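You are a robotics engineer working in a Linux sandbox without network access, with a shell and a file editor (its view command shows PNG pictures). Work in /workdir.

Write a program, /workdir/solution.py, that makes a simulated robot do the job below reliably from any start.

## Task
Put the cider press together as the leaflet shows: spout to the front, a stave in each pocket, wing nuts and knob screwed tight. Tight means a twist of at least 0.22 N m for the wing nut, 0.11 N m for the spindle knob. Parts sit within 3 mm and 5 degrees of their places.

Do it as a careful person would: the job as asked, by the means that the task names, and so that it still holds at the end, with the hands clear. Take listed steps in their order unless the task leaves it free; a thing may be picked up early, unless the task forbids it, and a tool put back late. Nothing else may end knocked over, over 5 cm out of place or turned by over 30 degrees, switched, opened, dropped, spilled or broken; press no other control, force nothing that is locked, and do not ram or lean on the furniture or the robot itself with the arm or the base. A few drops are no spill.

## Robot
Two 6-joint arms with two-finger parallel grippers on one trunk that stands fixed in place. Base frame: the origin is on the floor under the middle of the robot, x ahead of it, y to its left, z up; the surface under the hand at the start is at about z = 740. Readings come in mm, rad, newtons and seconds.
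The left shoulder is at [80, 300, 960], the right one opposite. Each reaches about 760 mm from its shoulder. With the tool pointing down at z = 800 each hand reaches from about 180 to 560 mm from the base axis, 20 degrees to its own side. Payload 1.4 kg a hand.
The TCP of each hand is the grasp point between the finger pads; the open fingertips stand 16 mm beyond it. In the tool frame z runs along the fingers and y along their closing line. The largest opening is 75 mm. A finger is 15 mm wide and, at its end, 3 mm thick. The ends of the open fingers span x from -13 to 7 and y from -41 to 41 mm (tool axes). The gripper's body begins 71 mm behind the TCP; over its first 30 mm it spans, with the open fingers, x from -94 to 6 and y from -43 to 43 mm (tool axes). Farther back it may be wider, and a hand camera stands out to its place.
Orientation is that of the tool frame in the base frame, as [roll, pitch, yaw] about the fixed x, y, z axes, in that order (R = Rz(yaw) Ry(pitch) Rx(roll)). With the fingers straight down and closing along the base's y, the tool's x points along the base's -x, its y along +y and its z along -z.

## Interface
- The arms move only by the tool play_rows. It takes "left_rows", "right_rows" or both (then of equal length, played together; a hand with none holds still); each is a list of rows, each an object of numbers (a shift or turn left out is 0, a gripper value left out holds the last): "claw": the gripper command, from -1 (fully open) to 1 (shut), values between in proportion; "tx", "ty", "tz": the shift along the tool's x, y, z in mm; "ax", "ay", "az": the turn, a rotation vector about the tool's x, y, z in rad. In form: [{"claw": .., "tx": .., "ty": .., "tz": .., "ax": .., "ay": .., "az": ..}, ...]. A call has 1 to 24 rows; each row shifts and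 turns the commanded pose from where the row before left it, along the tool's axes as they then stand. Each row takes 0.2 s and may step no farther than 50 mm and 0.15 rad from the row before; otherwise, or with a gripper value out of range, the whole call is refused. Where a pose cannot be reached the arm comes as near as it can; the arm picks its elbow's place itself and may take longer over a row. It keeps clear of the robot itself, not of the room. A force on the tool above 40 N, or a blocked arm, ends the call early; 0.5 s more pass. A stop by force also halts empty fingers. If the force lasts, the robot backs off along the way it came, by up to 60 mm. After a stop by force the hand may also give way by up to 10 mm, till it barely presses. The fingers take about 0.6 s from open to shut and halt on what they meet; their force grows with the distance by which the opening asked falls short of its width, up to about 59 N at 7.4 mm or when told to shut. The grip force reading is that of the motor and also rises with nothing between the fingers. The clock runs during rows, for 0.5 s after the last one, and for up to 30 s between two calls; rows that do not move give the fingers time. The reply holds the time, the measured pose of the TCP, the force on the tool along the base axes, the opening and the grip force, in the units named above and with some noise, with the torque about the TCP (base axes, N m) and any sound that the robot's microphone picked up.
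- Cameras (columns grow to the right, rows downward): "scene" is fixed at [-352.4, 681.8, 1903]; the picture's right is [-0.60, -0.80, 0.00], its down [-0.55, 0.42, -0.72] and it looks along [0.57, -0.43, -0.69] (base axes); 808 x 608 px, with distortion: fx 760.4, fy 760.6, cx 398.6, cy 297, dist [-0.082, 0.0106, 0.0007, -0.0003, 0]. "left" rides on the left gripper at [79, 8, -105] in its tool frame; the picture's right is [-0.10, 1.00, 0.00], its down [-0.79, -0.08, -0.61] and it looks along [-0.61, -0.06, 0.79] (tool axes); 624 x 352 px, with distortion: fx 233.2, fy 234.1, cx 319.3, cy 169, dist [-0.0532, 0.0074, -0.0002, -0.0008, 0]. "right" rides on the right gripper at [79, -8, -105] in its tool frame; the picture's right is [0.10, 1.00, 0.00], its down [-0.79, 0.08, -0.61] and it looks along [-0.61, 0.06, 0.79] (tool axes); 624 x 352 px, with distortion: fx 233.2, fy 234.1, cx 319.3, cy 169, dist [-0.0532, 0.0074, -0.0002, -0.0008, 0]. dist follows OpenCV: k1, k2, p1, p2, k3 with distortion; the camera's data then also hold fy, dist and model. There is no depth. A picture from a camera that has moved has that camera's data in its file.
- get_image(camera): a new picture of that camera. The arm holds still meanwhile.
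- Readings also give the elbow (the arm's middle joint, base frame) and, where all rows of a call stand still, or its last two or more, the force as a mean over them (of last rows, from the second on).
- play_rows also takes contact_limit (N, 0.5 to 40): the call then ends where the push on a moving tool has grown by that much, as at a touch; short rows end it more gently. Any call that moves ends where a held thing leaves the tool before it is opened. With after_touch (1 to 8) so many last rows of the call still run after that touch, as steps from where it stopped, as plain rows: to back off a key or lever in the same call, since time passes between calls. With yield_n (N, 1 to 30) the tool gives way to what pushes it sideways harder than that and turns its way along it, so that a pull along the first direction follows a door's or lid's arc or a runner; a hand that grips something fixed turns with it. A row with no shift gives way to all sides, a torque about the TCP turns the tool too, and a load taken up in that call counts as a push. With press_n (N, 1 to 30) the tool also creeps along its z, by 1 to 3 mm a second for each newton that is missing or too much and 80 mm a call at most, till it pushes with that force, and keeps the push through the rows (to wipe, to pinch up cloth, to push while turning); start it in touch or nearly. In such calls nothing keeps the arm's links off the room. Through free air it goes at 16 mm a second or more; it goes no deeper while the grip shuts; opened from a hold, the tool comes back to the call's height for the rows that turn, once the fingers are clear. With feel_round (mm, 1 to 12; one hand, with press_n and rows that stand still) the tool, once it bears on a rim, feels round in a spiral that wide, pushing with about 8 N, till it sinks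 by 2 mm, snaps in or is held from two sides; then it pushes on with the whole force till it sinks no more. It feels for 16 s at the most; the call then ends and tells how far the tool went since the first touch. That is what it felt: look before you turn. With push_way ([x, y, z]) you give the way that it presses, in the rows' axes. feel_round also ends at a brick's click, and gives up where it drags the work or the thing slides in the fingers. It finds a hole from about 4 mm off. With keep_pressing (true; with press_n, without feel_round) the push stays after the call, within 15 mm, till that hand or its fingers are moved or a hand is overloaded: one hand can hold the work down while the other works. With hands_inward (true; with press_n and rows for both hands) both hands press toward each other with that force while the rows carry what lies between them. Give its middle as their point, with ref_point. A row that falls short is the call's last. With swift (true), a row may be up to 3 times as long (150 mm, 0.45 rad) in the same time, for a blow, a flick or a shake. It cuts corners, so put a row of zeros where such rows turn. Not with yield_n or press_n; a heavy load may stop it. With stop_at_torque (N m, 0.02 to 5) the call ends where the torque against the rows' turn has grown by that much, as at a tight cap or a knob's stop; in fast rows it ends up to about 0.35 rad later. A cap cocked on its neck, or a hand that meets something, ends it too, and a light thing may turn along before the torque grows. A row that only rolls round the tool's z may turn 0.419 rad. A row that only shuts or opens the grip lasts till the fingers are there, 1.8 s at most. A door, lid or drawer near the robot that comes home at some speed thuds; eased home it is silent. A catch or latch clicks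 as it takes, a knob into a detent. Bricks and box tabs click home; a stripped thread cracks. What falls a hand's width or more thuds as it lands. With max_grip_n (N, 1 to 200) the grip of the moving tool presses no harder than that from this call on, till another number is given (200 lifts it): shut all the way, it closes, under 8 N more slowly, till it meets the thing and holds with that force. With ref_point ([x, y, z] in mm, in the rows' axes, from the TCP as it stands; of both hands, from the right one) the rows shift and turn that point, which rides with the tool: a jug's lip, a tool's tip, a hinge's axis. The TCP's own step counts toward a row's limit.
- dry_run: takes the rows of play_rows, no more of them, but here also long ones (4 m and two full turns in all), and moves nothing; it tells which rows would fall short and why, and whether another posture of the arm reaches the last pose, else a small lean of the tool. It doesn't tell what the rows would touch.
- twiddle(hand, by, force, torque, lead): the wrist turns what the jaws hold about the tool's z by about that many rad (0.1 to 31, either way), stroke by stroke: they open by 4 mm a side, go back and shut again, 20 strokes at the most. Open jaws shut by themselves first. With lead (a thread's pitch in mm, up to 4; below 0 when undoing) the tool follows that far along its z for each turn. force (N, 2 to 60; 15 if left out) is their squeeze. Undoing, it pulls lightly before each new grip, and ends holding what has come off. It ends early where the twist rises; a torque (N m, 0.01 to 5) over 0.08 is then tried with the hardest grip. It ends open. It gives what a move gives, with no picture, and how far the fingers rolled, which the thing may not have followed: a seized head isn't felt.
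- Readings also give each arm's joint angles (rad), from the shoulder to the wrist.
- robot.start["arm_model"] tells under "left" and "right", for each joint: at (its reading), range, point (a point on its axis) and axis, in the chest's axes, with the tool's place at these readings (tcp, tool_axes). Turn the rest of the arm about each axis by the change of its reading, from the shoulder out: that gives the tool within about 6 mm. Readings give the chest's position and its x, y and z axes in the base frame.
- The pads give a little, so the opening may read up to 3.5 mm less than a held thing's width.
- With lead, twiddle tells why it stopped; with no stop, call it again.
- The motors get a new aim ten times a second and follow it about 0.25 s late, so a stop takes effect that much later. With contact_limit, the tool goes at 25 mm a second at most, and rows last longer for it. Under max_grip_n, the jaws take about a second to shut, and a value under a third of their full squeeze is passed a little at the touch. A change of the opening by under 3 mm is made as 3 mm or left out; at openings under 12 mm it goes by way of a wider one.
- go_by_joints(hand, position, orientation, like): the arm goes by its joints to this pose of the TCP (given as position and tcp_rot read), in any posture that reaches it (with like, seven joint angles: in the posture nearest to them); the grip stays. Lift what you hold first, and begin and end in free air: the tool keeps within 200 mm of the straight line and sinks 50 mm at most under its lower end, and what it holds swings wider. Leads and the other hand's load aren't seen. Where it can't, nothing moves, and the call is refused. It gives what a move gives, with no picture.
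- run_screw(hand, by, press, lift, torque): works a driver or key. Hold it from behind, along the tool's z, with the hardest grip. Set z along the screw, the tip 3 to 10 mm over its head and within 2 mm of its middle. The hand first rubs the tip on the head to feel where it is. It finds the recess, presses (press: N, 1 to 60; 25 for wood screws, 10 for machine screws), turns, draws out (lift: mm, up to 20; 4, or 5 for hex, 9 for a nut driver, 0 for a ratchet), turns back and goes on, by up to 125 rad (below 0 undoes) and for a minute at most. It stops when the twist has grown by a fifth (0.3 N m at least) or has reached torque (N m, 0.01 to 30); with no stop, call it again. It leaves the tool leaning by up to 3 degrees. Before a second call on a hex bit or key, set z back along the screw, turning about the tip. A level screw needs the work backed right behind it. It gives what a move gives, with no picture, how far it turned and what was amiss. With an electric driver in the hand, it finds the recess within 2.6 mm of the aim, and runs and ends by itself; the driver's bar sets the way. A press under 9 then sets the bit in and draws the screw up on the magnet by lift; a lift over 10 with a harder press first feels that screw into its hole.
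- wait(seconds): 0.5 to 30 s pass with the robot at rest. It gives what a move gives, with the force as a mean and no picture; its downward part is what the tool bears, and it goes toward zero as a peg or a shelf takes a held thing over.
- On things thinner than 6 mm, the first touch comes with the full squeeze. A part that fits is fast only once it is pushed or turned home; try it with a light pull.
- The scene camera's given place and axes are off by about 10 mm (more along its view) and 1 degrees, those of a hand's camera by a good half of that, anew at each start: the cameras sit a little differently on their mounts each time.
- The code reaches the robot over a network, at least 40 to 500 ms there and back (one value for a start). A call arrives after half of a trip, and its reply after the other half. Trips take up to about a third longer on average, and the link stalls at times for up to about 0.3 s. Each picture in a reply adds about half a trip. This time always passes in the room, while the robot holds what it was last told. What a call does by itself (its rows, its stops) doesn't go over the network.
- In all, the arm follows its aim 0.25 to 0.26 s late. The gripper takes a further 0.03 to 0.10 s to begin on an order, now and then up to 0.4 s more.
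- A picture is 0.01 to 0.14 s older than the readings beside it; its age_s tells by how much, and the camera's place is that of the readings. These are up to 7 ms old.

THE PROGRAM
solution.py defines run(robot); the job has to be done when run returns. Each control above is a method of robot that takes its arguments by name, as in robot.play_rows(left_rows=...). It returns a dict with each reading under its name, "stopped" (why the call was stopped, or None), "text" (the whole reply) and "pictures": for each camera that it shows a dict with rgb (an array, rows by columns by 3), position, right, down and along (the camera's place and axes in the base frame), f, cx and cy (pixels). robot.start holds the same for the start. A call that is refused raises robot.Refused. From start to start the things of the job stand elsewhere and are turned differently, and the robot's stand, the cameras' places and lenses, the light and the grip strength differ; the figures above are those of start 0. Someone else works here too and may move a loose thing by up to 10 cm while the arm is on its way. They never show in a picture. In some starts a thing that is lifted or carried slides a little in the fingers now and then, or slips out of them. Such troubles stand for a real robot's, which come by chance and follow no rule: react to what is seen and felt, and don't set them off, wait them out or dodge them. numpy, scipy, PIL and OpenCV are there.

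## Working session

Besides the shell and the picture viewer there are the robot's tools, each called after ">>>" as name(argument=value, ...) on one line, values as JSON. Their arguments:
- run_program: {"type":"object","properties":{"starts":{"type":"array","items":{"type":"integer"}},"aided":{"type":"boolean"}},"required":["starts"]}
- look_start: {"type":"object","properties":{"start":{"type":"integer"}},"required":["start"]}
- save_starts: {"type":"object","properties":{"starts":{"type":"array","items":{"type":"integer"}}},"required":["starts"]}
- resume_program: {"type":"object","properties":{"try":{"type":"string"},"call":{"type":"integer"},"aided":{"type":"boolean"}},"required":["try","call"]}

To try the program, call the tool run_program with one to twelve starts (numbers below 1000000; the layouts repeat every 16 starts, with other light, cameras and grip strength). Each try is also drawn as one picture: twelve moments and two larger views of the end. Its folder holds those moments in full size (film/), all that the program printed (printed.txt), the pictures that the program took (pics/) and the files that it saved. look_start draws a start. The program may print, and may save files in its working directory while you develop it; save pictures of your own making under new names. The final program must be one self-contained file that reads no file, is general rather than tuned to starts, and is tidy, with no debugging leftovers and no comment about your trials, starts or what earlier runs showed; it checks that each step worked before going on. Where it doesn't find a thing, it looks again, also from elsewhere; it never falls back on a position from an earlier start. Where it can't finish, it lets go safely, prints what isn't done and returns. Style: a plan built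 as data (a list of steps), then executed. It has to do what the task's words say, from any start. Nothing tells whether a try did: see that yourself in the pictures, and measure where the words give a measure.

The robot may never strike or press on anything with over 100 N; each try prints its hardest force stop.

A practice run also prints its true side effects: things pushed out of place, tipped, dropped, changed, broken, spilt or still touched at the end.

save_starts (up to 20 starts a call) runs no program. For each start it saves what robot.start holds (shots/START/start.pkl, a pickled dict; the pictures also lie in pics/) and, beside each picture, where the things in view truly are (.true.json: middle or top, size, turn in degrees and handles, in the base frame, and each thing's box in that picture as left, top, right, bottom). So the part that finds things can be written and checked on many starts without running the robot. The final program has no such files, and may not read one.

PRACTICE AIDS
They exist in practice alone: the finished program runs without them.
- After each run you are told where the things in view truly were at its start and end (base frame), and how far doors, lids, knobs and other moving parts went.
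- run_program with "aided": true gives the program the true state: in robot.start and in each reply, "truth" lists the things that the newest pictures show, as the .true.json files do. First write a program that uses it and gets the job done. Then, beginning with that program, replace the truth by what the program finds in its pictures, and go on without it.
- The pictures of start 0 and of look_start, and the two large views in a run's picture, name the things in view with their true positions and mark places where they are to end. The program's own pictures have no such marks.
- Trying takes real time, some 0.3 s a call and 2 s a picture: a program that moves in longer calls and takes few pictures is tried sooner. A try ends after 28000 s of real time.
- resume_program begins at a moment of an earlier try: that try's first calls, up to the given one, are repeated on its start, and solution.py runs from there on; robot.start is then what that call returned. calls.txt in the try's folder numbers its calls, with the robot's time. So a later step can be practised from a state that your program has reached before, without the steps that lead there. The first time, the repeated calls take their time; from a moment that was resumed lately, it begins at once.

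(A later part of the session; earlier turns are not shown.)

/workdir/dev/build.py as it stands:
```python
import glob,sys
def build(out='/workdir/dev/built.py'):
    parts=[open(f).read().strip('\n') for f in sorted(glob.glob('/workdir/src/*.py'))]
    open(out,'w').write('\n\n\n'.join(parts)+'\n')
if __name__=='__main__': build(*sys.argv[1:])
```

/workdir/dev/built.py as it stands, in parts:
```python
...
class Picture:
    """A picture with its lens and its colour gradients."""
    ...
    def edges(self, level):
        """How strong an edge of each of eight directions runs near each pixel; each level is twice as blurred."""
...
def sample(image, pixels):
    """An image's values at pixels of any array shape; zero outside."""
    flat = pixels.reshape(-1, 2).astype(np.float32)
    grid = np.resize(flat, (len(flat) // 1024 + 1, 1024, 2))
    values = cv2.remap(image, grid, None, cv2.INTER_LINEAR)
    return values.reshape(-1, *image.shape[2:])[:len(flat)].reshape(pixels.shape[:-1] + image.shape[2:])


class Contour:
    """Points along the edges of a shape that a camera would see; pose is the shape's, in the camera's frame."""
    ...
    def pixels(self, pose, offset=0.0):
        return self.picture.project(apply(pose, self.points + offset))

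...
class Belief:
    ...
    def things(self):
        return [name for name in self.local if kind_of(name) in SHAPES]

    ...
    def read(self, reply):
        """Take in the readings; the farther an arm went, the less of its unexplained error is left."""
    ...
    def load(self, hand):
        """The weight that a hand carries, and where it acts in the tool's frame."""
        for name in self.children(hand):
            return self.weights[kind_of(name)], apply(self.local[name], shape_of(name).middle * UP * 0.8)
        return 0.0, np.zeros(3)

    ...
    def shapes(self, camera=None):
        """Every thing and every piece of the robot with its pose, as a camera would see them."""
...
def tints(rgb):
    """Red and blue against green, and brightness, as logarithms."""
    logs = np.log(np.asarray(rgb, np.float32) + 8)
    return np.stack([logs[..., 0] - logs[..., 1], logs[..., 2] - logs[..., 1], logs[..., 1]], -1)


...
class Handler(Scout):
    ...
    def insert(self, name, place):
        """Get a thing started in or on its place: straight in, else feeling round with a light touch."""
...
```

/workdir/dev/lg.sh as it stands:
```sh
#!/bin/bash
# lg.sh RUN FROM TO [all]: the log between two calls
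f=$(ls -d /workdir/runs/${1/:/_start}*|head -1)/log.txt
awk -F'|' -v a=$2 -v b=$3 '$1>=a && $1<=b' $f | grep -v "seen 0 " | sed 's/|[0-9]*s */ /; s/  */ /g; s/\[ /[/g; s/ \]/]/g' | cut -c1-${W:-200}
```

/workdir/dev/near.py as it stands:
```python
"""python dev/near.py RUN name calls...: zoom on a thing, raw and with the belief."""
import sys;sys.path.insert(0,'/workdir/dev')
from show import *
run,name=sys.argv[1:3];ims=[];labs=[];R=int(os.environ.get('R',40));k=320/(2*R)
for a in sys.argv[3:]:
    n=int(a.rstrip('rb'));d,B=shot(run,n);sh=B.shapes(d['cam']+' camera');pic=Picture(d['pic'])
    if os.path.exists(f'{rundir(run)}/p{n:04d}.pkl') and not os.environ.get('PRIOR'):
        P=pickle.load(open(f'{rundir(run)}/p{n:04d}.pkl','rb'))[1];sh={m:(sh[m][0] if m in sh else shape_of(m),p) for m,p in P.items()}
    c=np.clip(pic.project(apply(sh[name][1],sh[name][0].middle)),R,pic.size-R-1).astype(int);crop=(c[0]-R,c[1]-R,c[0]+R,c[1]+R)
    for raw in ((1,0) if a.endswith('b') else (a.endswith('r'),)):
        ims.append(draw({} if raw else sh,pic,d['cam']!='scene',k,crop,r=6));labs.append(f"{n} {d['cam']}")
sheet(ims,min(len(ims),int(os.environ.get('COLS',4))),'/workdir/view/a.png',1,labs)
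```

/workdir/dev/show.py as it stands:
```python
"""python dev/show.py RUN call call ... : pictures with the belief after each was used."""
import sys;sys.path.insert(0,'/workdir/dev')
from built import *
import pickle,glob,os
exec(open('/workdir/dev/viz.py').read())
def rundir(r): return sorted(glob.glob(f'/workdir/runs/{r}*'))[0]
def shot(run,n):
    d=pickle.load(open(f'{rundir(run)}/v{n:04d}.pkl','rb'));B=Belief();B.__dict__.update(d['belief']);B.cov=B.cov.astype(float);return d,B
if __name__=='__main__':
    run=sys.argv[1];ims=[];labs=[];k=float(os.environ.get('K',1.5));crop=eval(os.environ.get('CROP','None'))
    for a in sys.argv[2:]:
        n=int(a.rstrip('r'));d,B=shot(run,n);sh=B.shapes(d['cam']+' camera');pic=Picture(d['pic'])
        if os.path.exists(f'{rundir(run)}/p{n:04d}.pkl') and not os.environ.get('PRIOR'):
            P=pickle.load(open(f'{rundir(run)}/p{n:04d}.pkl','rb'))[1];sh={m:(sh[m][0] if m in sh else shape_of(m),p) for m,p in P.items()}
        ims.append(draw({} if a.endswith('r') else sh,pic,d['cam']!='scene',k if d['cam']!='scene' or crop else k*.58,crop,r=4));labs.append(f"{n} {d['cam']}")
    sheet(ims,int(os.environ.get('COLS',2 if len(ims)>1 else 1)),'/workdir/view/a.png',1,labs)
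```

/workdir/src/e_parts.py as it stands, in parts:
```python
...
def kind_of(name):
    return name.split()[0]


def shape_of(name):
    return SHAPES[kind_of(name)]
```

```bash
cd /workdir; sed -i "s#glob.glob(f'/workdir/runs/{r}\*')#glob.glob('/workdir/runs/'+r.replace(':','_start')+'*')#" dev/show.py; cat dev/show.py | tail -12; K=1 COLS=2 python dev/show.py 037:2 166 190 192 229
```

```text
exec(open('/workdir/dev/viz.py').read())
def rundir(r): return sorted(glob.glob('/workdir/runs/'+r.replace(':','_start')+'*'))[0]
def shot(run,n):
    d=pickle.load(open(f'{rundir(run)}/v{n:04d}.pkl','rb'));B=Belief();B.__dict__.update(d['belief']);B.cov=B.cov.astype(float);return d,B
if __name__=='__main__':
    run=sys.argv[1];ims=[];labs=[];k=float(os.environ.get('K',1.5));crop=eval(os.environ.get('CROP','None'))
    for a in sys.argv[2:]:
        n=int(a.rstrip('r'));d,B=shot(run,n);sh=B.shapes(d['cam']+' camera');pic=Picture(d['pic'])
        if os.path.exists(f'{rundir(run)}/p{n:04d}.pkl') and not os.environ.get('PRIOR'):
            P=pickle.load(open(f'{rundir(run)}/p{n:04d}.pkl','rb'))[1];sh={m:(sh[m][0] if m in sh else shape_of(m),p) for m,p in P.items()}
        ims.append(draw({} if a.endswith('r') else sh,pic,d['cam']!='scene',k if d['cam']!='scene' or crop else k*.58,crop,r=4));labs.append(f"{n} {d['cam']}")
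    sheet(ims,int(os.environ.get('COLS',2 if len(ims)>1 else 1)),'/workdir/view/a.png',1,labs)
```

View /workdir/view/a.png

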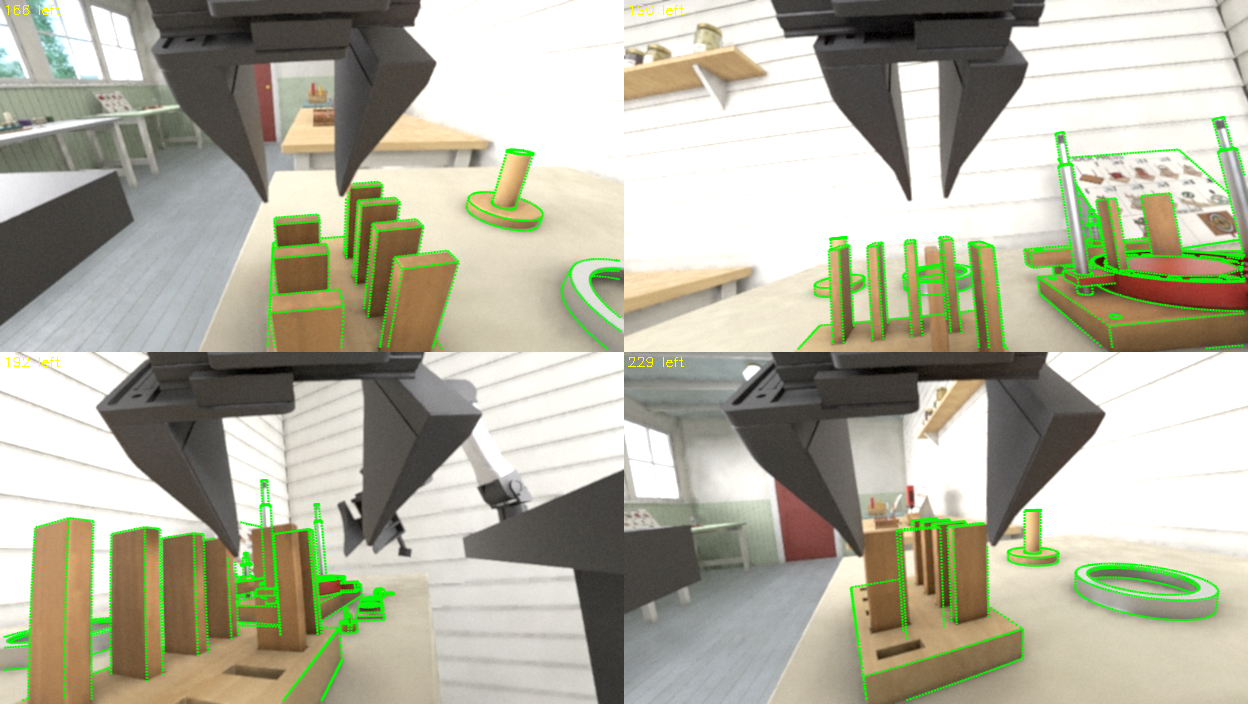

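```bash
cd /workdir; W=150 dev/lg.sh 037:2 229 300 | grep -e "rack" -e play -e FIND | head -48
```

```text
229 L rack ok sup 0.82 seen 211 sur 3 [-0.2 0.3 0.8] [0.1 -0.1 -0.1]
229 FIND stave 1
230 play 24 l [293.7 317.8 831.6] F[2. -0.5 0.3] T[0.04, 0.01, 0.03] w74.8
231 play 14 l [316.1 320.4 806.7] F[2.2 1.1 0.4] T[-0.05, -0.05, 0.08] w74.8
232 L rack NO sup 0.10 seen 113 sur 4 [-0.8 0.7 -0.7] [0.1 0.1 0.1]
233 play 24 r [325. 114.8 883.6] F[0.5 0.2 0.7] T[-0.01, 0.05, 0.0] w75.1
234 play 3 r [271.5 139.7 856.7] F[-1.6 -3.8 0.7] T[0.08, -0.01, 0.0] w75.1
235 R rack NO sup 0.19 seen 146 sur 4 [-0.2 -1.1 -1.7] [-0.1 0.1 -0.1]
236 play 24 l [182.1 463.4 915.5] F[-0.7 -1. 0.7] T[0.02, 0.01, -0.07] w74.8
237 play 15 l [79.2 478.3 943.5] F[1.3 2.1 1.3] T[-0.02, 0.02, 0.06] w74.8
238 play 24 r [383.1 -356.7 915.] F[-0.2 0.4 -0.6] T[-0.03, -0.07, 0.03] w75.1
239 play 21 r [76.5 -481. 945.7] F[1.6 0. 0.1] T[0.01, -0.05, -0.05] w75.1
240 S rack NO sup 0.22 seen 104 sur 3 [-0.2 -0.1 -0.2] [-0. -0. 0.]
241 play 14 l [329.9 369.3 1017.2] F[1.2 0. 1.4] T[0.01, 0.05, 0.09] w74.8
242 L rack NO sup 0.15 seen 76 sur 5 [-0.3 -0.9 -0.7] [-0.1 0.1 0.1]
243 play 14 r [330.3 -370.7 1018.7] F[-4.6 0. -2.8] T[0.01, -0.06, 0.07] w75.1
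245 play 7 l [339.5 251.1 1079.9] F[0.5 0.6 0.5] T[-0.01, 0.0, -0.04] w74.8
247 play 7 r [339.8 -249.6 1080.5] F[-2.5 -0.2 -3.7] T[0.03, -0.06, -0.07] w75.1
248 R rack NO sup 0.25 seen 101 sur 5 [-1.4 -0.2 -0.3] [-0.1 -0. 0.2]
249 play 6 l [338.3 151.5 1010.3] F[-0.5 -0.5 0.] T[0.04, 0.0, 0.04] w74.8
251 play 6 r [339.7 -150.6 1008.6] F[4. 1.8 2.] T[-0.03, 0.06, 0.06] w75.1
252 R rack NO sup 0.23 seen 83 sur 6 [-1.3 0.1 1.4] [0.1 0. 0.1]
252 FIND stave 1
253 play 15 l [595.1 203.9 889.5] F[-1.9 0.3 0.8] T[0.0, 0.03, -0.05] w74.8
255 play 23 r [610.1 -58.8 837.] F[4.2 1.2 -0.1] T[-0.05, 0.05, 0.0] w75.1
257 play 24 l [222.4 550. 958.] F[2.4 3.6 1.1] T[-0.05, 0.0, -0.01] w74.8
258 play 11 l [75.1 481.1 945.2] F[1.2 2.4 1.1] T[-0.04, -0.05, -0.01] w74.8
259 play 24 r [340.5 -498.8 976.4] F[4. -2.8 1.2] T[-0.04, 0.05, -0.01] w75.1
260 play 19 r [76.7 -479.4 945.9] F[-0.1 1.4 -0.8] T[-0.01, -0.03, -0.04] w75.1
261 S rack NO sup 0.23 seen 104 sur 2 [-0.1 -0.1 -0.2] [-0. -0. 0.]
262 play 14 l [328.5 371.7 1021.2] F[-2.5 0.1 -1.5] T[-0.02, 0.07, -0.05] w74.8
263 L rack NO sup 0.14 seen 74 sur 4 [0.2 -0.8 -0.5] [-0. 0. 0.]
264 play 14 r [332.4 -372.4 1021.5] F[1.5 0.1 0.9] T[-0.03, -0.03, 0.0] w75.1
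266 play 7 l [341. 247.7 1080.4] F[-2.5 0.1 -3.9] T[0.01, -0.03, -0.04] w74.8
268 play 7 r [338.3 -251.7 1080.9] F[4. 0.7 4.] T[-0.03, 0.05, -0.04] w75.1
269 R rack NO sup 0.26 seen 102 sur 4 [-1.2 -0.2 -0.2] [-0. -0.1 0.2]
270 play 6 l [338.4 150.8 1010.3] F[2.4 -2.4 2.5] T[0.07, 0.01, 0.04] w74.8
272 play 6 r [338.9 -149.9 1007.9] F[-3.6 -2.3 -1.8] T[0.05, 0.0, -0.05] w75.1
273 R rack NO sup 0.25 seen 81 sur 16 [-2.3 0.1 2.] [0.2 0. 0.2]
273 FIND stave 1
274 play 15 l [593. 202.7 887.2] F[4.6 0.3 0.6] T[-0.02, 0.1, -0.04] w74.8
276 play 23 r [609.1 -58.6 836.2] F[-3.3 -0.3 -0.2] T[-0.03, 0.03, 0.03] w75.1
278 play 24 l [222.2 546.5 957.8] F[1.9 2.2 0.7] T[-0.05, 0.01, 0.0] w74.8
279 play 11 l [78.3 481.4 943.2] F[1.4 1.8 0.4] T[-0.02, 0.01, 0.0] w74.8
280 play 24 r [341. -495.9 974.3] F[3. -1.7 0.8] T[0.03, 0.01, -0.01] w75.1
281 play 19 r [76.1 -479.5 947.7] F[0.6 3.3 -2.3] T[0.03, 0.01, -0.04] w75.1
282 S rack NO sup 0.22 seen 104 sur 2 [-0.1 -0.1 -0.2] [-0. -0. 0.]
283 play 14 l [327.1 372.8 1018.1] F[2.2 0. 0.8] T[-0.01, 0.02, 0.05] w74.8
```

```bash
cd /workdir; W=130 dev/lg.sh 037:3 102 167 | grep -v -e "pan ok" -e "base ok" -e "rack ok" | cut -c1-110 | head -90
```

```text
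102 wait 0 {'seconds': 0.5} l [428.2 -61.3 941.7] F[0.9 0.7 -0.8] T[-0.02, 0.03, -0.04] w17.8 r [376.7 -237.2 
102 CHECKPOINT 3 
102 FETCH stave 3 left w 32 tilt 5 at [350.3 306.6 745.9]
102 travel left
103 play 24 l [381.9 261.8 934.1] F[-2.1 -0.4 -1.1] T[0.02, -0.09, 0.02] w40.9
104 play 7 l [356.8 309.5 896.5] F[1.3 -0.4 0.8] T[0.04, 0.02, 0.04] w40.9
105 L hoop ok sup 0.63 seen 365 sur 3 [-0.4 0.6 0.1] [-0.1 0.1 -0.1]
105 L stave 3 ok sup 0.87 seen 51 sur 3 [-0.1 -0.9 -0.3] [0.3 0.2 0.3]
106 play 3 l [358.1 311.2 865.6] F[0.1 -0.4 0.6] T[0.01, 0.04, 0.06] w40.9
107 L hoop ok sup 0.61 seen 405 sur 5 [-0.3 0.9 0.4] [0. -0.1 -0.2]
107 L stave 3 ok sup 0.85 seen 60 sur 4 [-1.4 0.1 -0.3] [0.1 1. 0.1]
108 play 2 l [358.5 309.6 841.8] F[-1.3 0. 1.6] T[0.03, 0.03, -0.05] w40.9
109 play 1 l [357.9 309. 841.8] F[3.3 -0.6 -0.2] T[0.05, 0.0, 0.01] w40.9
110 play 1 l [358.4 309. 843.2] F[0.3 0. 0.3] T[0.04, 0.01, -0.01] w31.0
111 play 4 l [358.9 309. 872.5] F[0.4 -0.8 -1.] T[-0.03, -0.05, -0.01] w31.0
112 L stave 3 ok sup 0.88 seen 67 sur 6 [4.1 -0.1 -0.5] [-0. -3.7 -0.1]
112 PUT stave 3 pan [9.7 55.1 7.2] yaw 80 tilt 8 drop 4
112 travel left
113 play 24 l [443.2 54.9 916.5] F[-7.1 3.8 -2.4] T[-0.03, -0.01, 0.04] w31.0
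114 play 1 l [457.1 56.2 910.7] F[-4.7 3.5 -1.3] T[0.05, -0.01, 0.04] w31.0
115 L stave 3 ok sup 0.86 seen 93 sur 3 [0.4 -0.4 -0.6] [-0.1 -0.6 -0.1]
116 play 1 l [456.6 55.3 890.6] F[-7.3 4.9 -2.1] T[-0.02, -0.05, 0.06] w31.0
117 L stave 3 ok sup 0.77 seen 86 sur 4 [1.9 0.5 0.8] [0.3 -0.5 -0.1]
117 L yoke ok sup 0.68 seen 316 sur 3 [0.8 0.4 0.3] [0.1 -0.2 0.1]
117 doubt 0.74 weight 0.20
118 play 12 r [345.3 10.5 839.7] F[-0.6 -3. 1.3] T[0.0, 0.01, 0.02] w74.7
119 R yoke ok sup 0.70 seen 119 sur 2 [-0.4 -0.2 -0.4] [0.1 0.3 -0.]
119 R stave 3 NO sup 0.90 seen 87 sur 47 [-3.2 -0.8 0.5] [-0.4 1.9 -0.]
120 play 1 l [457.4 53.3 889.7] F[5.7 -2.9 -0.2] T[0.02, 0.02, -0.04] w31.0
120 off stave 3 [-0.1 1.7 17.] [0.4 -0.3 -0.1]
121 play 1 l [459.1 53.5 888.9] F[3.1 -3.4 0.7] T[0.03, 0.02, 0.01] w31.0
121 off stave 3 [-0.1 -0.8 16.2] [-0.1 0.1 0.1]
122 play 6 l [457.8 51.6 886.] F[-4.6 4.2 0.6] T[-0.07, -0.05, -0.04] w31.0
122 off stave 3 [-1.2 -0.5 13.2] [-0.3 0.2 0.]
123 play 24 l [458.5 52.1 886.] F[-7. 4.5 0.8] T[-0.02, -0.02, 0.05] w31.0
123 off stave 3 [-1.2 -1.1 13.2] [-0.4 0.2 0.1]
124 play 24 l [458.6 51.4 886.4] F[5.1 -3.5 5.] T[-0.01, 0.07, -0.01] w31.0
124 off stave 3 [-2.3 -1.1 13.6] [-0.3 0.4 -0.]
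125 play 1 l [458.2 52. 894.7] F[-6.6 4.1 -1.4] T[0.02, -0.03, 0.01] w31.0
126 play 1 l [458.1 53.2 891.] F[2.5 -1. -0.5] T[0.0, 0.01, -0.01] w31.0
127 L stave 3 ok sup 0.80 seen 88 sur 3 [2.8 -0.2 0.3] [-0.1 -1.4 0.]
127 L yoke ok sup 0.70 seen 322 sur 4 [0.1 -0.4 0.9] [-0. -0.2 -0.1]
128 R yoke ok sup 0.66 seen 116 sur 1 [-0.1 -0. 0.2] [0. 0.1 0.]
128 R stave 3 NO sup 0.43 seen 90 sur 30 [-3.1 -0.6 -0.9] [-0.2 0.7 0.2]
129 play 1 l [458.5 52.8 889.7] F[7.9 -5.1 -0.4] T[0.08, -0.01, 0.05] w31.0
129 off stave 3 [-0.5 -0.2 16.6] [-0. 0.1 0.]
130 play 6 l [459.4 51.5 886.1] F[-0.5 -0.5 1.9] T[-0.01, 0.0, 0.02] w31.0
130 off stave 3 [-1.1 -1.9 13.] [-0.3 0.1 0.1]
131 play 24 l [459.1 51.3 886.3] F[6. -4. 2.8] T[-0.03, 0.06, 0.0] w31.0
131 off stave 3 [-1.1 -2.2 13.2] [-0.5 0.2 -0.2]
132 play 24 l [459.1 51. 886.4] F[4.5 -3. 2.4] T[0.04, 0.06, -0.01] w31.0
132 off stave 3 [-1.5 -2.3 13.4] [-0.5 0.2 -0.]
133 play 1 l [456.8 52.7 896.8] F[1.5 -0.4 -0.2] T[0.01, -0.02, 0.01] w31.0
134 play 1 l [457.4 52.8 892.1] F[1.4 -0.7 2.2] T[0.01, 0.06, 0.04] w31.0
135 L stave 3 ok sup 0.74 seen 90 sur 5 [-1.1 -0.5 0.8] [-0.4 1.1 0.1]
135 L yoke ok sup 0.71 seen 316 sur 3 [0.7 0.6 0.3] [0. -0.1 0.2]
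136 R yoke ok sup 0.68 seen 112 sur 1 [-0.2 -0.1 0.] [0. 0.1 0.]
136 R stave 3 NO sup 0.83 seen 91 sur 64 [-5.1 -0.4 -1.1] [-0.3 2.5 0.2]
137 play 1 l [457.9 52. 891.5] F[-7.7 4.6 -2.] T[-0.01, 0.01, -0.05] w31.0
137 off stave 3 [-1.2 0.4 18.9] [0.1 0.1 0.2]
138 play 1 l [458.7 52.8 890.3] F[7. -3.8 0.7] T[0.08, 0.04, 0.08] w31.0
138 off stave 3 [-1.2 -0.2 17.7] [-0.1 0.2 -0.2]
139 play 1 l [458.8 53.7 888.6] F[-6.5 3.7 -1.4] T[0.02, -0.03, -0.01] w31.0
139 off stave 3 [-0.2 0.3 16.] [0.2 0.1 -0.]
140 play 6 l [459. 52.7 886.4] F[4.9 -3.9 3.5] T[-0.01, 0.05, -0.01] w31.0
140 off stave 3 [-0.9 -1.1 13.7] [-0.3 0.3 0.]
141 play 24 l [459.1 52.4 886.] F[4.3 -2.2 6.3] T[-0.05, 0.07, -0.04] w31.0
141 off stave 3 [-0.1 -1.3 13.3] [-0.2 -0. -0.]
142 play 24 l [458.2 52.2 886.3] F[1.8 -1.4 4.1] T[-0.07, 0.1, -0.02] w31.0
142 off stave 3 [-0.6 -1.1 13.6] [-0.6 0.2 -0.3]
143 play 1 l [457.8 52.4 897.1] F[4.8 -1.9 0.1] T[0.0, 0.03, -0.03] w31.0
144 play 1 l [459.2 53. 895.2] F[4.6 -3.7 -0.2] T[-0.02, 0.02, 0.07] w31.0
145 L stave 3 ok sup 0.76 seen 88 sur 2 [2.4 0. 0.3] [0.1 -1.2 -0.1]
145 L yoke ok sup 0.68 seen 323 sur 1 [0.2 0. 0.4] [0. -0.2 0.]
146 R yoke ok sup 0.68 seen 116 sur 1 [-0.1 0. 0.1] [0.1 0.1 0.]
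146 R stave 3 NO sup 0.34 seen 89 sur 13 [-0.9 -0. -1.1] [0.2 -1.1 -0.3]
147 play 1 l [457.7 53.5 886.3] F[-4.9 3.5 -0.7] T[0.02, -0.1, 0.07] w31.0
147 off stave 3 [0.8 1.3 13.8] [0.3 -0.4 -0.1]
148 play 1 l [457.8 53.5 887.] F[0.2 -0.5 -2.1] T[0.0, -0.04, 0.04] w31.0
148 off stave 3 [0.7 0.4 14.5] [-0.2 -0.3 -0.1]
149 play 5 l [457.7 53.2 885.9] F[-0.7 0.2 1.7] T[0.02, 0.0, -0.01] w31.0
149 off stave 3 [-0.2 0.8 13.4] [0. 0. -0.2]
150 play 24 l [458.9 52. 885.8] F[-2.2 2. 0.3] T[0.01, 0.01, 0.01] w31.0
150 off stave 3 [-1.4 -0.9 13.3] [-0.1 0.2 -0.1]
151 play 24 l [459.4 50.8 886.2] F[3.3 -2. 4.6] T[-0.02, 0.13, -0.02] w31.0
151 off stave 3 [-2.3 -2.1 13.7] [-0.4 0.3 -0.2]
152 play 1 l [460.5 50.1 897.3] F[1.7 -1.3 0.8] T[-0.01, -0.02, -0.02] w31.0
152 MISHAP the stave 3 does not go in
153 play 3 l [462.5 48.5 918.] F[-7.9 4.6 -2.1] T[0.02, -0.06, 0.04] w31.0
154 L stave 3 ok sup 0.84 seen 90 sur 1 [-8.9 -0.1 -0.6] [0.2 4.4 -0.4]
```

```bash
cd /workdir; R=80 python dev/near.py 037:3 "stave 3" 112b 117b 119b 154b
```

```text
(no output)
```

View /workdir/view/a.png

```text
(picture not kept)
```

```bash
cd /workdir; cat src/d_vision.py
```

```text
# ---------------------------------------------------------------- pictures and edge fitting


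class Picture:
    """A picture with its lens and its colour gradients."""

    def __init__(self, data):
        self.rgb = np.asarray(data["rgb"], np.float32)
        self.focal = np.array([data["f"], data.get("fy", data["f"])])
        self.centre = np.array([data["cx"], data["cy"]])
        self.dist = np.array(data.get("dist", np.zeros(5)), float)
        self.size = np.array(self.rgb.shape[1::-1])
        smooth = cv2.GaussianBlur(self.rgb, (0, 0), 0.6)
        self.slopes = [cv2.Scharr(smooth, cv2.CV_32F, 1 - k, k) / 32 for k in (0, 1)]
        self.edge_maps = {}

    def edges(self, level):
        """How strong an edge of each of eight directions runs near each pixel; each level is twice as blurred."""
        if level not in self.edge_maps:
            if level:
                maps = [cv2.GaussianBlur(m, (0, 0), 0.6 * 2 ** level) for m in self.edges(level - 1)]
            else:
                (gx, gy), total = self.slopes, np.ones((1, 3))
                xx, xy, yy = (cv2.transform(product, total) for product in (gx * gx, gx * gy, gy * gy))
                size, slant = np.minimum(np.sqrt(xx + yy), 12), np.arctan2(2 * xy, xx - yy)
                maps = [size * (np.maximum(np.cos(slant - k * PI / 4), 0) ** 2 - 0.1) for k in range(8)]
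            self.edge_maps[level] = np.array(maps)
        return self.edge_maps[level]

    def project(self, points):
        """Pixels of points in the camera's frame; those behind it land far outside."""
        flat = np.clip(points[..., :2] / np.maximum(points[..., 2:], 1e-3), -2.2, 2.2)
        x, y = flat[..., 0], flat[..., 1]
        k1, k2, p1, p2, k3 = self.dist
        r2 = x * x + y * y
        gain = 1 + r2 * (k1 + r2 * (k2 + r2 * k3))
        return np.stack([x * gain + 2 * p1 * x * y + p2 * (r2 + 2 * x * x),
                         y * gain + 2 * p2 * x * y + p1 * (r2 + 2 * y * y)], -1) * self.focal + self.centre

    def rays(self, pixels):
        lens = np.array([[self.focal[0], 0, self.centre[0]], [0, self.focal[1], self.centre[1]], [0, 0, 1]])
        flat = cv2.undistortPoints(np.array(pixels, float).reshape(-1, 1, 2), lens, self.dist)[:, 0]
        return np.c_[flat, np.ones(len(flat))]

    def shows(self, pixels, border=3):
        return ((pixels >= border) & (pixels <= self.size - 1 - border)).all(-1)


def sample(image, pixels):
    """An image's values at pixels of any array shape; zero outside."""
    flat = pixels.reshape(-1, 2).astype(np.float32)
    grid = np.resize(flat, (len(flat) // 1024 + 1, 1024, 2))
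    values = cv2.remap(image, grid, None, cv2.INTER_LINEAR)
    return values.reshape(-1, *image.shape[2:])[:len(flat)].reshape(pixels.shape[:-1] + image.shape[2:])


class Contour:
    """Points along the edges of a shape that a camera would see; pose is the shape's, in the camera's frame."""

    def __init__(self, picture, shape, pose, others=(), spacing=3.0):
        eye = inv(pose)[:3, 3]
        shown, outward = shape.outline(eye)
        ends = shape.points[shape.edges[shown]]
        seen = apply(pose, ends)
        size = np.linalg.norm(np.diff(picture.project(seen), axis=1)[:, 0], axis=1) / spacing
        count = np.clip(np.ceil(size), 1, 150).astype(int)
        edge = np.repeat(np.arange(len(shown)), count)
        part = (np.arange(len(edge)) - np.repeat(np.cumsum(count) - count, count) + 0.5) / count[edge]
        points = ends[edge, 0] + part[:, None] * (ends[edge, 1] - ends[edge, 0])
        weight = np.minimum(size / count, 1)[edge]
        self.whole = weight.sum()
        seen = apply(pose, points)
        keep = np.flatnonzero(picture.shows(picture.project(seen)) & (seen[:, 2] > 20))
        keep = keep[~shape.hides(eye, points[keep])]
        self.unhidden = weight[keep].sum()
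        for other, other_pose in others:
            back = inv(other_pose)
            keep = keep[~other.hides(back[:3, 3], apply(back, seen[keep]))]
        self.picture, self.edge, self.part = picture, shown[edge[keep]], part[keep]
        self.points, self.weight = points[keep], weight[keep]
        pixels = self.pixels(pose)
        along = unit(self.pixels(pose, 0.1 * unit(ends[:, 1] - ends[:, 0])[edge[keep]]) - pixels)
        self.normal = along[:, ::-1] * (1, -1)
        outward = outward[edge[keep]]
        self.rim = outward.any(1)
        self.normal[((self.pixels(pose, 0.1 * outward) - pixels) * self.normal).sum(1) < 0] *= -1

    def pixels(self, pose, offset=0.0):
        return self.picture.project(apply(pose, self.points + offset))

    def across(self, pose):
        """Where each point falls, measured across its edge."""
        return (self.pixels(pose) * self.normal).sum(1)

    def motion(self, pose):
        """How each point's pixel moves with the shape's pose (n by 2 by 6)."""
        here = self.pixels(pose)
        by_shift = np.stack([self.pixels(pose, 0.01 * e) - here for e in np.eye(3)], 2) / 0.01
        return np.concatenate([by_shift, np.cross(self.points[:, None], by_shift)], 2)

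    def slopes(self, pose):
        """The part of that motion which goes across each edge (n by 6)."""
        return (self.motion(pose) * self.normal[..., None]).sum(1)

    def strengths(self, pose, offsets):
        """How strong an edge of the right direction the picture has at each offset across each point."""
        spots = self.pixels(pose)[:, None] + offsets[:, None] * self.normal[:, None]
        along = self.normal[:, None, ::-1] * (1, -1)
        gx, gy = (sum(sample(s, spots + k * along) for k in (-1, 0, 1)) / 3 for s in self.picture.slopes)
        nx, ny = self.normal[:, 0, None, None], self.normal[:, 1, None, None]
        return np.linalg.norm(gx * nx + gy * ny, axis=2) - 0.5 * np.linalg.norm(gy * nx - gx * ny, axis=2)

    def candidates(self, pose, reach, most=4):
        """The clearest edges of the picture within reach of each point: their places across and their worth."""
        offsets = np.arange(-math.ceil(reach) - 0.5, math.ceil(reach) + 0.6, 0.5)
        strength = self.strengths(pose, offsets)
        before, here, after = strength[:, :-2], strength[:, 1:-1], strength[:, 2:]
        peaks = np.where((here >= before) & (here > after) & (here > 2.0), here, 0)
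        rows, best = np.arange(len(peaks))[:, None], np.argsort(-peaks, 1)[:, :most]
        fine = 0.25 * (after - before) / np.maximum(2 * here - before - after, 1e-6)
        peaks = peaks[rows, best]
        worth = np.sqrt(peaks / np.maximum(peaks[:, :1], 1e-6)) * np.minimum(peaks / 7, 1)
        return self.across(pose)[:, None] + offsets[1:-1][best] + np.clip(fine[rows, best], -0.3, 0.3), worth


class Fit:
    """A shape's pose fitted to one picture's edges, starting from a belief (pose and covariance)."""

    def __init__(self, picture, shape, prior, cov, others=(), start=None, reach=None):
        self.pose, self.prior = prior if start is None else start, prior
        self.info, self.support, self.seen, self.score = np.zeros((6, 6)), 0.0, 0.0, 0.0
        stiffness = np.linalg.inv(cov + spread(0.02, 0.01))
        for last in (False, True):
            self.contour = contour = Contour(picture, shape, self.pose, others)
            self.seen = contour.weight.sum()
            if self.seen < 6:
                self.score = 0.0
                return
            slopes = contour.slopes(self.pose)
            doubt = np.sqrt(((slopes @ cov) * slopes).sum(1).mean())
            wide = 1.0 if last else min(max(doubt, 0.8), reach or 4.0)
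            places, worth = contour.candidates(self.pose, 2.5 * wide + 1)
            weight = contour.weight / (0.35 ** 2 * (1 + self.seen / 60))
            slopes, fatter = np.c_[slopes, -1.0 * contour.rim], 0.0
            for width in np.geomspace(wide, 0.6, 5 if last else 8):
                miss = places + fatter * contour.rim[:, None] - contour.across(self.pose)[:, None]
                like = worth * np.exp(-0.5 * (miss / width) ** 2)
                share = like / (like.sum(1, keepdims=True) + 0.15) * weight[:, None]
                info = slopes.T @ (slopes * share.sum(1)[:, None])
                pull = slopes.T @ (share * miss).sum(1)
                info[6, 6] += 1 / 0.2 ** 2
                pull[6] -= fatter / 0.2 ** 2
                total = info.copy()
                total[:6, :6] += stiffness
                pull[:6] -= stiffness @ six_of(inv(prior) @ self.pose)
                change = np.linalg.solve(total, pull)
                self.pose, fatter = self.pose @ step_of(change[:6]), fatter + change[6]
        self.info = info[:6, :6] - np.outer(info[:6, 6], info[:6, 6]) / info[6, 6]
        self.offset = six_of(inv(prior) @ self.pose)
        self.surprise = self.offset @ stiffness @ self.offset
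        self.hits = (worth * np.exp(-0.5 * (miss / 0.8) ** 2)).max(1)
        self.support = self.hits @ contour.weight / self.seen
        self.score = (self.hits - 0.25) @ contour.weight / math.sqrt(1 + self.seen / 60) - 0.25 * self.surprise


def best_fit(picture, shape, prior, cov, others=(), tries=2400, keep=4):
    """The best fit; where the belief is loose, starts are drawn from it and narrowed down from coarse to fine."""
    best = Fit(picture, shape, prior, cov, others)
    contour = Contour(picture, shape, prior, others, 5.0)
    if len(contour.points) < 4:
        return best
    values, vectors = np.linalg.eigh(cov)
    root, random = vectors * np.sqrt(np.maximum(values, 0)), np.random.default_rng(0)
    some = random.permutation(len(contour.points))[:220]
    motion, pixels, weight = contour.motion(prior)[some] @ root, contour.pixels(prior)[some], contour.weight[some]
    direction = np.rint(np.arctan2(*contour.normal[some].T[::-1]) * 8 / PI).astype(int) % 8
    values, vectors = np.linalg.eigh(np.einsum("nia,nib->ab", motion, motion) / (2 * len(some)))
    doubts = np.sqrt(np.maximum(values, 1e-6))
    if doubts[-1] < 1.0:
        return best
    draws, width = np.zeros((1, 6)), 1.3 * doubts[-1]
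    while width > 0.5:
        fresh = random.normal(size=(tries, 6)) * np.minimum(width / doubts, 1.3 if len(draws) == 1 else 0.5)
        draws = np.r_[draws, draws[np.arange(tries) % len(draws)] + fresh]
        spots = np.rint(pixels + np.tensordot(draws @ vectors.T, motion, (1, 2))).astype(int)
        columns, rows = np.clip(spots, 0, picture.size - 1).T
        level = int(np.clip(math.log2(width / 1.4), 0, 3))
        rating = weight @ (picture.edges(level)[direction[:, None], rows, columns] * picture.shows(spots).T)
        rating = rating / max(rating.max(), 1e-6) - 0.004 * (draws ** 2).sum(1)
        chosen = []
        for _ in range(min(int(6 * width) + keep, 60)):
            chosen.append(rating.argmax())
            rating[np.linalg.norm((draws - draws[chosen[-1]]) * doubts, axis=1) < max(width / 3, 1.2)] = -np.inf
        draws, width = draws[chosen], width / 2
    for draw in draws[:keep]:
        fit = Fit(picture, shape, prior, cov, others, prior @ step_of(root @ vectors @ draw), 1.5)
        best = fit if fit.score > best.score else best
    return best
```

```bash
cd /workdir; W=130 dev/lg.sh 037:7 407 440 | grep -e washer -e MISHAP -e FIND -e INSP | cut -c1-110 | head -40; sed -n 48,138p src/b_mesh.py
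```

```text
407 FETCH washer 2 left w 25 tilt 25 at [316.3 183. 754.1]
412 L washer 2 ok sup 0.74 seen 62 sur 7 [0.5 -0.6 -0.1] [0.8 1.6 0.1]
414 L washer 2 ok sup 0.73 seen 67 sur 3 [0.3 -0.3 -0.5] [0.4 1.2 -0.1]
420 L washer 2 ok sup 0.74 seen 63 sur 1 [-1.5 0. 0.2] [0.3 0.7 0.7]
420 PUT washer 2 base [0. 102. 210.6] yaw 75 tilt 26 drop 9
422 L washer 2 ok sup 0.80 seen 63 sur 3 [0.7 -0.4 -0.7] [-1.6 -1.5 0.1]
424 L washer 2 ok sup 0.71 seen 62 sur 4 [-0.5 0.2 0.5] [1.6 1.2 0.6]
426 R washer 2 NO sup 0.81 seen 7 sur 1 [0.9 -0.5 -0.8] [-0.3 -0.5 0.]
427 off washer 2 [0.7 -0.6 7.9] [0.4 0.1 0.1]
428 off washer 2 [0.8 -1.2 5.2] [-0.6 -0.2 0.1]
429 off washer 2 [0.1 0.5 -3.4] [0.4 0. -0.2]
429 off washer 2 [0.1 0.5 -3.4] [0.4 0. -0.2]
432 INSPECT washer 2
432 MISHAP the washer 2 is not seen where it was let go
432 INSPECT washer 2
432 FIND washer 2
434 L washer 2 NO sup 0.43 seen 14 sur 0 [2.3 1. 0.3] [0. -0. -0.]
434 seek washer 2 True
434 MISHAP no grip takes the washer 2 to its place
434 INSPECT washer 2
437 L washer 2 NO sup 0.44 seen 29 sur 0 [-32.9 5.1 0.2] [0. -0. 0.]
437 FIND washer 2
438 seek washer 2 False

def box(xs, ys, zs):
    """A solid for clearances: its middle, its half sizes and no radius."""
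    return np.r_[np.mean([xs, ys, zs], 1), np.ptp([xs, ys, zs], axis=1) / 2, -1]


def ring(inner, outer, low, high, y=0.0):
    """An upright ring as a solid: its middle, its half sizes and its mean radius.  Inner 0 makes it a rod."""
    radius = (inner + outer) / 2 if inner else 0.0
    return np.array([0, y, (low + high) / 2, outer - radius, np.inf, (high - low) / 2, radius])


class Shape:
    """A mesh with its edges, marks drawn on it, and the boxes and rings that stand for it in clearances."""

    def __init__(self, pieces, marks=(), solids=()):
        self.pieces, self.marks, self.solids = pieces, marks, np.reshape(solids, (-1, 7))
        points, triangles, normals, sides, self.faces, self.stuffs, facing = [], [], [], {}, [], [], []
        for own, faces, stuff in pieces:
            first = len(points)
            points += list(own)
            for face in faces:
                corners = own[face]
                normal = unit(np.cross(corners, np.roll(corners, -1, 0)).sum(0))
                face = [first + i for i in face]
                for a, b in zip(face, face[1:] + face[:1]):
                    sides.setdefault((min(a, b), max(a, b)), []).append(normal)
                for b, c in zip(face[1:], face[2:]):
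                    triangles.append((face[0], b, c))
                    normals.append(normal)
                self.faces.append(np.array(face))
                self.stuffs.append(stuff)
                facing.append(np.r_[corners.mean(0), normal])
        for a, b in marks:
            sides[len(points), len(points) + 1] = [np.zeros(3)] * 2
            points += [a, b]
        self.points = np.array(points, float)
        self.triangles, self.normals = self.points[np.array(triangles, int).reshape(-1, 3)], np.reshape(normals, (-1, 3))
        self.face_middles, self.face_normals = np.split(np.reshape(facing, (-1, 6)), 2, 1)
        self.edges = np.array(list(sides))
        self.edge_normals = np.array([pair[:2] for pair in sides.values()])
        self.creased = (self.edge_normals[:, 0] * self.edge_normals[:, 1]).sum(1) < 0.8
        self.middle = (self.points.min(0) + self.points.max(0)) / 2
        self.radius = np.linalg.norm(self.points - self.middle, axis=1).max()

    @functools.lru_cache(None)
    def cloud(self, spacing=7):
        """Points all over the surface."""
        found = []
        for corners in self.triangles:
            n = math.ceil(np.linalg.norm(corners - np.roll(corners, 1, 0), axis=1).max() / spacing * 2)
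            found.append(np.array([(i, j, n - i - j) for i in range(n + 1) for j in range(n + 1 - i)]) @ corners / n)
        found = np.vstack(found)
        found = found[np.argsort(-np.linalg.norm(found - self.middle, axis=1))]
        return found[np.unique(np.floor(found / spacing), axis=0, return_index=True)[1]]

    def distances(self, points):
        """How far points in the shape's frame are from its solids; negative inside."""
        local = points[:, None] - self.solids[:, :3]
        round_ = self.solids[:, 6] >= 0
        local[:, round_, 0] = np.hypot(local[:, round_, 0], local[:, round_, 1]) - self.solids[round_, 6]
        beyond = np.abs(local) - self.solids[:, 3:6]
        return (np.linalg.norm(np.maximum(beyond, 0), axis=2) + np.minimum(beyond.max(2), 0)).min(1)

    def outline(self, eye):
        """Which edges could show from a point, and the outward direction of those on the silhouette."""
        sight = eye - self.points[self.edges[:, 0]]
        facing = (self.edge_normals * sight[:, None]).sum(2) >= 0
        rim = facing[:, 0] != facing[:, 1]
        shown = np.flatnonzero(rim | (self.creased & facing[:, 0]))
        return shown, self.edge_normals[shown].sum(1) * rim[shown, None]

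    def hides(self, eye, points, slack=0.6):
        """Which points lie behind the shape's surface, seen from a point."""
        rays, out = points - eye, np.zeros(len(points), bool)
        far, way = np.linalg.norm(rays, axis=1), self.middle - eye
        rays = rays / far[:, None]
        along = np.clip(rays @ way, 0, far)
        near = np.flatnonzero(np.linalg.norm(rays * along[:, None] - way, axis=1) < self.radius)
        if len(near) and len(self.triangles):
            corners = self.triangles - eye
            depth = (corners[:, 0] * self.normals).sum(1)
            front = depth < 0
            corners, rays = corners[front], rays[near].astype(np.float32)
            inside = np.ones((len(near), len(corners)), bool)
            for k in range(3):
                inside &= rays @ unit(np.cross(corners[:, k], corners[:, k - 1])).T.astype(np.float32) >= -1e-7
            ray, face = np.nonzero(inside)
            behind = far[near][ray] * (rays[ray] * self.normals[front][face]).sum(1) - depth[front][face]
            out[near[ray[behind < -slack]]] = True
        return out
```

```bash
cd /workdir; python - <<'E'
def sub(f,a,b):
    s=open('src/'+f).read();assert a in s,(f,a);open('src/'+f,'w').write(s.replace(a,b))
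sub('b_mesh.py','''        points, triangles, normals, sides, self.faces, self.stuffs, facing = [], [], [], {}, [], [], []
''','''        points, triangles, normals, sides, self.faces, self.stuffs, facing = [], [], [], {}, [], [], []
        made_of = [stuff for own, _, stuff in pieces for _ in own] + [""] * 2 * len(marks)
''')
sub('b_mesh.py','''        self.edges = np.array(list(sides))
''','''        self.edges = np.array(list(sides))
        self.edge_stuffs = np.array(made_of)[self.edges[:, 0]]
''')
E
python dev/build.py; cat > /tmp/a.py <<'E'
import sys;sys.path.insert(0,'/workdir/dev')
from show import *
import collections
out=collections.defaultdict(list)
for run in ('037:2','037:3','037:7','036'):
  for f in sorted(glob.glob(rundir(run)+'/p0*.pkl'))[8:200:4]:
    n=int(f[-8:-4]);d,B=shot(run,n);cam=d['cam']+' camera'
    if run=='037:2' and n>229:break
    if cam not in B.table_tints:continue
    P=pickle.load(open(f,'rb'))[1];sh=B.shapes(cam);sh={m:(sh[m][0],P[m]) for m in sh if m in P};pic=Picture(d['pic']);T=tints(cv2.GaussianBlur(pic.rgb,(0,0),.6))-B.table_tints[cam]
    for m in B.things():
        if m=='leaflet' or m not in P:continue
        c=Contour(pic,shape_of(m),P[m],[v for k,v in sh.items() if k!=m])
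        st=shape_of(m).edge_stuffs[c.edge]
        for s in set(st):
            k=c.rim&(st==s)
            if k.sum()<20:continue
            t=sample(T.astype('f4'),(c.pixels(P[m])-1.8*c.normal)[k])[:,:2];md=np.median(t,0);dd=np.linalg.norm(t-md,axis=1)
            out[kind_of(m),s].append([*md,np.median(dd),np.percentile(dd,85)])
np.set_printoptions(precision=2,suppress=True,linewidth=200)
for k,v in sorted(out.items()):
    v=np.array(v);print(k[0],k[1],len(v),'r',np.percentile(v[:,0],(3,50,97)),'b',np.percentile(v[:,1],(3,50,97)),'d50 %.2f d85 %.2f'%tuple(np.median(v[:,2:],0)))
E
time python /tmp/a.py
```

```text
base oak 20 r [0.18 0.22 0.27] b [-0.26 -0.22 -0.12] d50 0.04 d85 0.07
base steel 25 r [-0.03  0.03  0.13] b [-0.09  0.01  0.11] d50 0.06 d85 0.19
cradle pine 16 r [0.11 0.12 0.14] b [-0.19 -0.19 -0.16] d50 0.02 d85 0.04
hoop steel 16 r [-0.06 -0.02 -0.  ] b [0.02 0.08 0.13] d50 0.03 d85 0.10
knob black 24 r [-0.06 -0.05 -0.01] b [0.03 0.09 0.1 ] d50 0.03 d85 0.08
nut brass 48 r [0.14 0.18 0.2 ] b [-0.64 -0.58 -0.38] d50 0.09 d85 0.22
pan red 18 r [0.41 0.71 0.84] b [-0.1  -0.03  0.04] d50 0.17 d85 0.31
plate oak 11 r [0.16 0.22 0.25] b [-0.29 -0.25 -0.19] d50 0.04 d85 0.12
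rack pine 11 r [0.09 0.1  0.11] b [-0.19 -0.16 -0.12] d50 0.04 d85 0.09
rest pine 15 r [0.08 0.13 0.14] b [-0.2  -0.18 -0.08] d50 0.02 d85 0.08
stave oak 62 r [0.14 0.28 0.4 ] b [-0.36 -0.27 -0.08] d50 0.05 d85 0.12
washer steel 31 r [-0.06 -0.01  0.07] b [0.01 0.07 0.14] d50 0.02 d85 0.07
wheel green 34 r [-0.32 -0.28 -0.22] b [-0.13 -0.1  -0.08] d50 0.06 d85 0.14
yoke brass 19 r [0.08 0.23 0.32] b [-0.71 -0.56 -0.21] d50 0.17 d85 0.36
yoke oak 40 r [0.18 0.21 0.26] b [-0.32 -0.23 -0.16] d50 0.04 d85 0.11
yoke steel 26 r [-0.06 -0.04 -0.03] b [0.03 0.1  0.13] d50 0.03 d85 0.06
real	0m5.220s
user	0m7.276s
sys	0m0.264s
```

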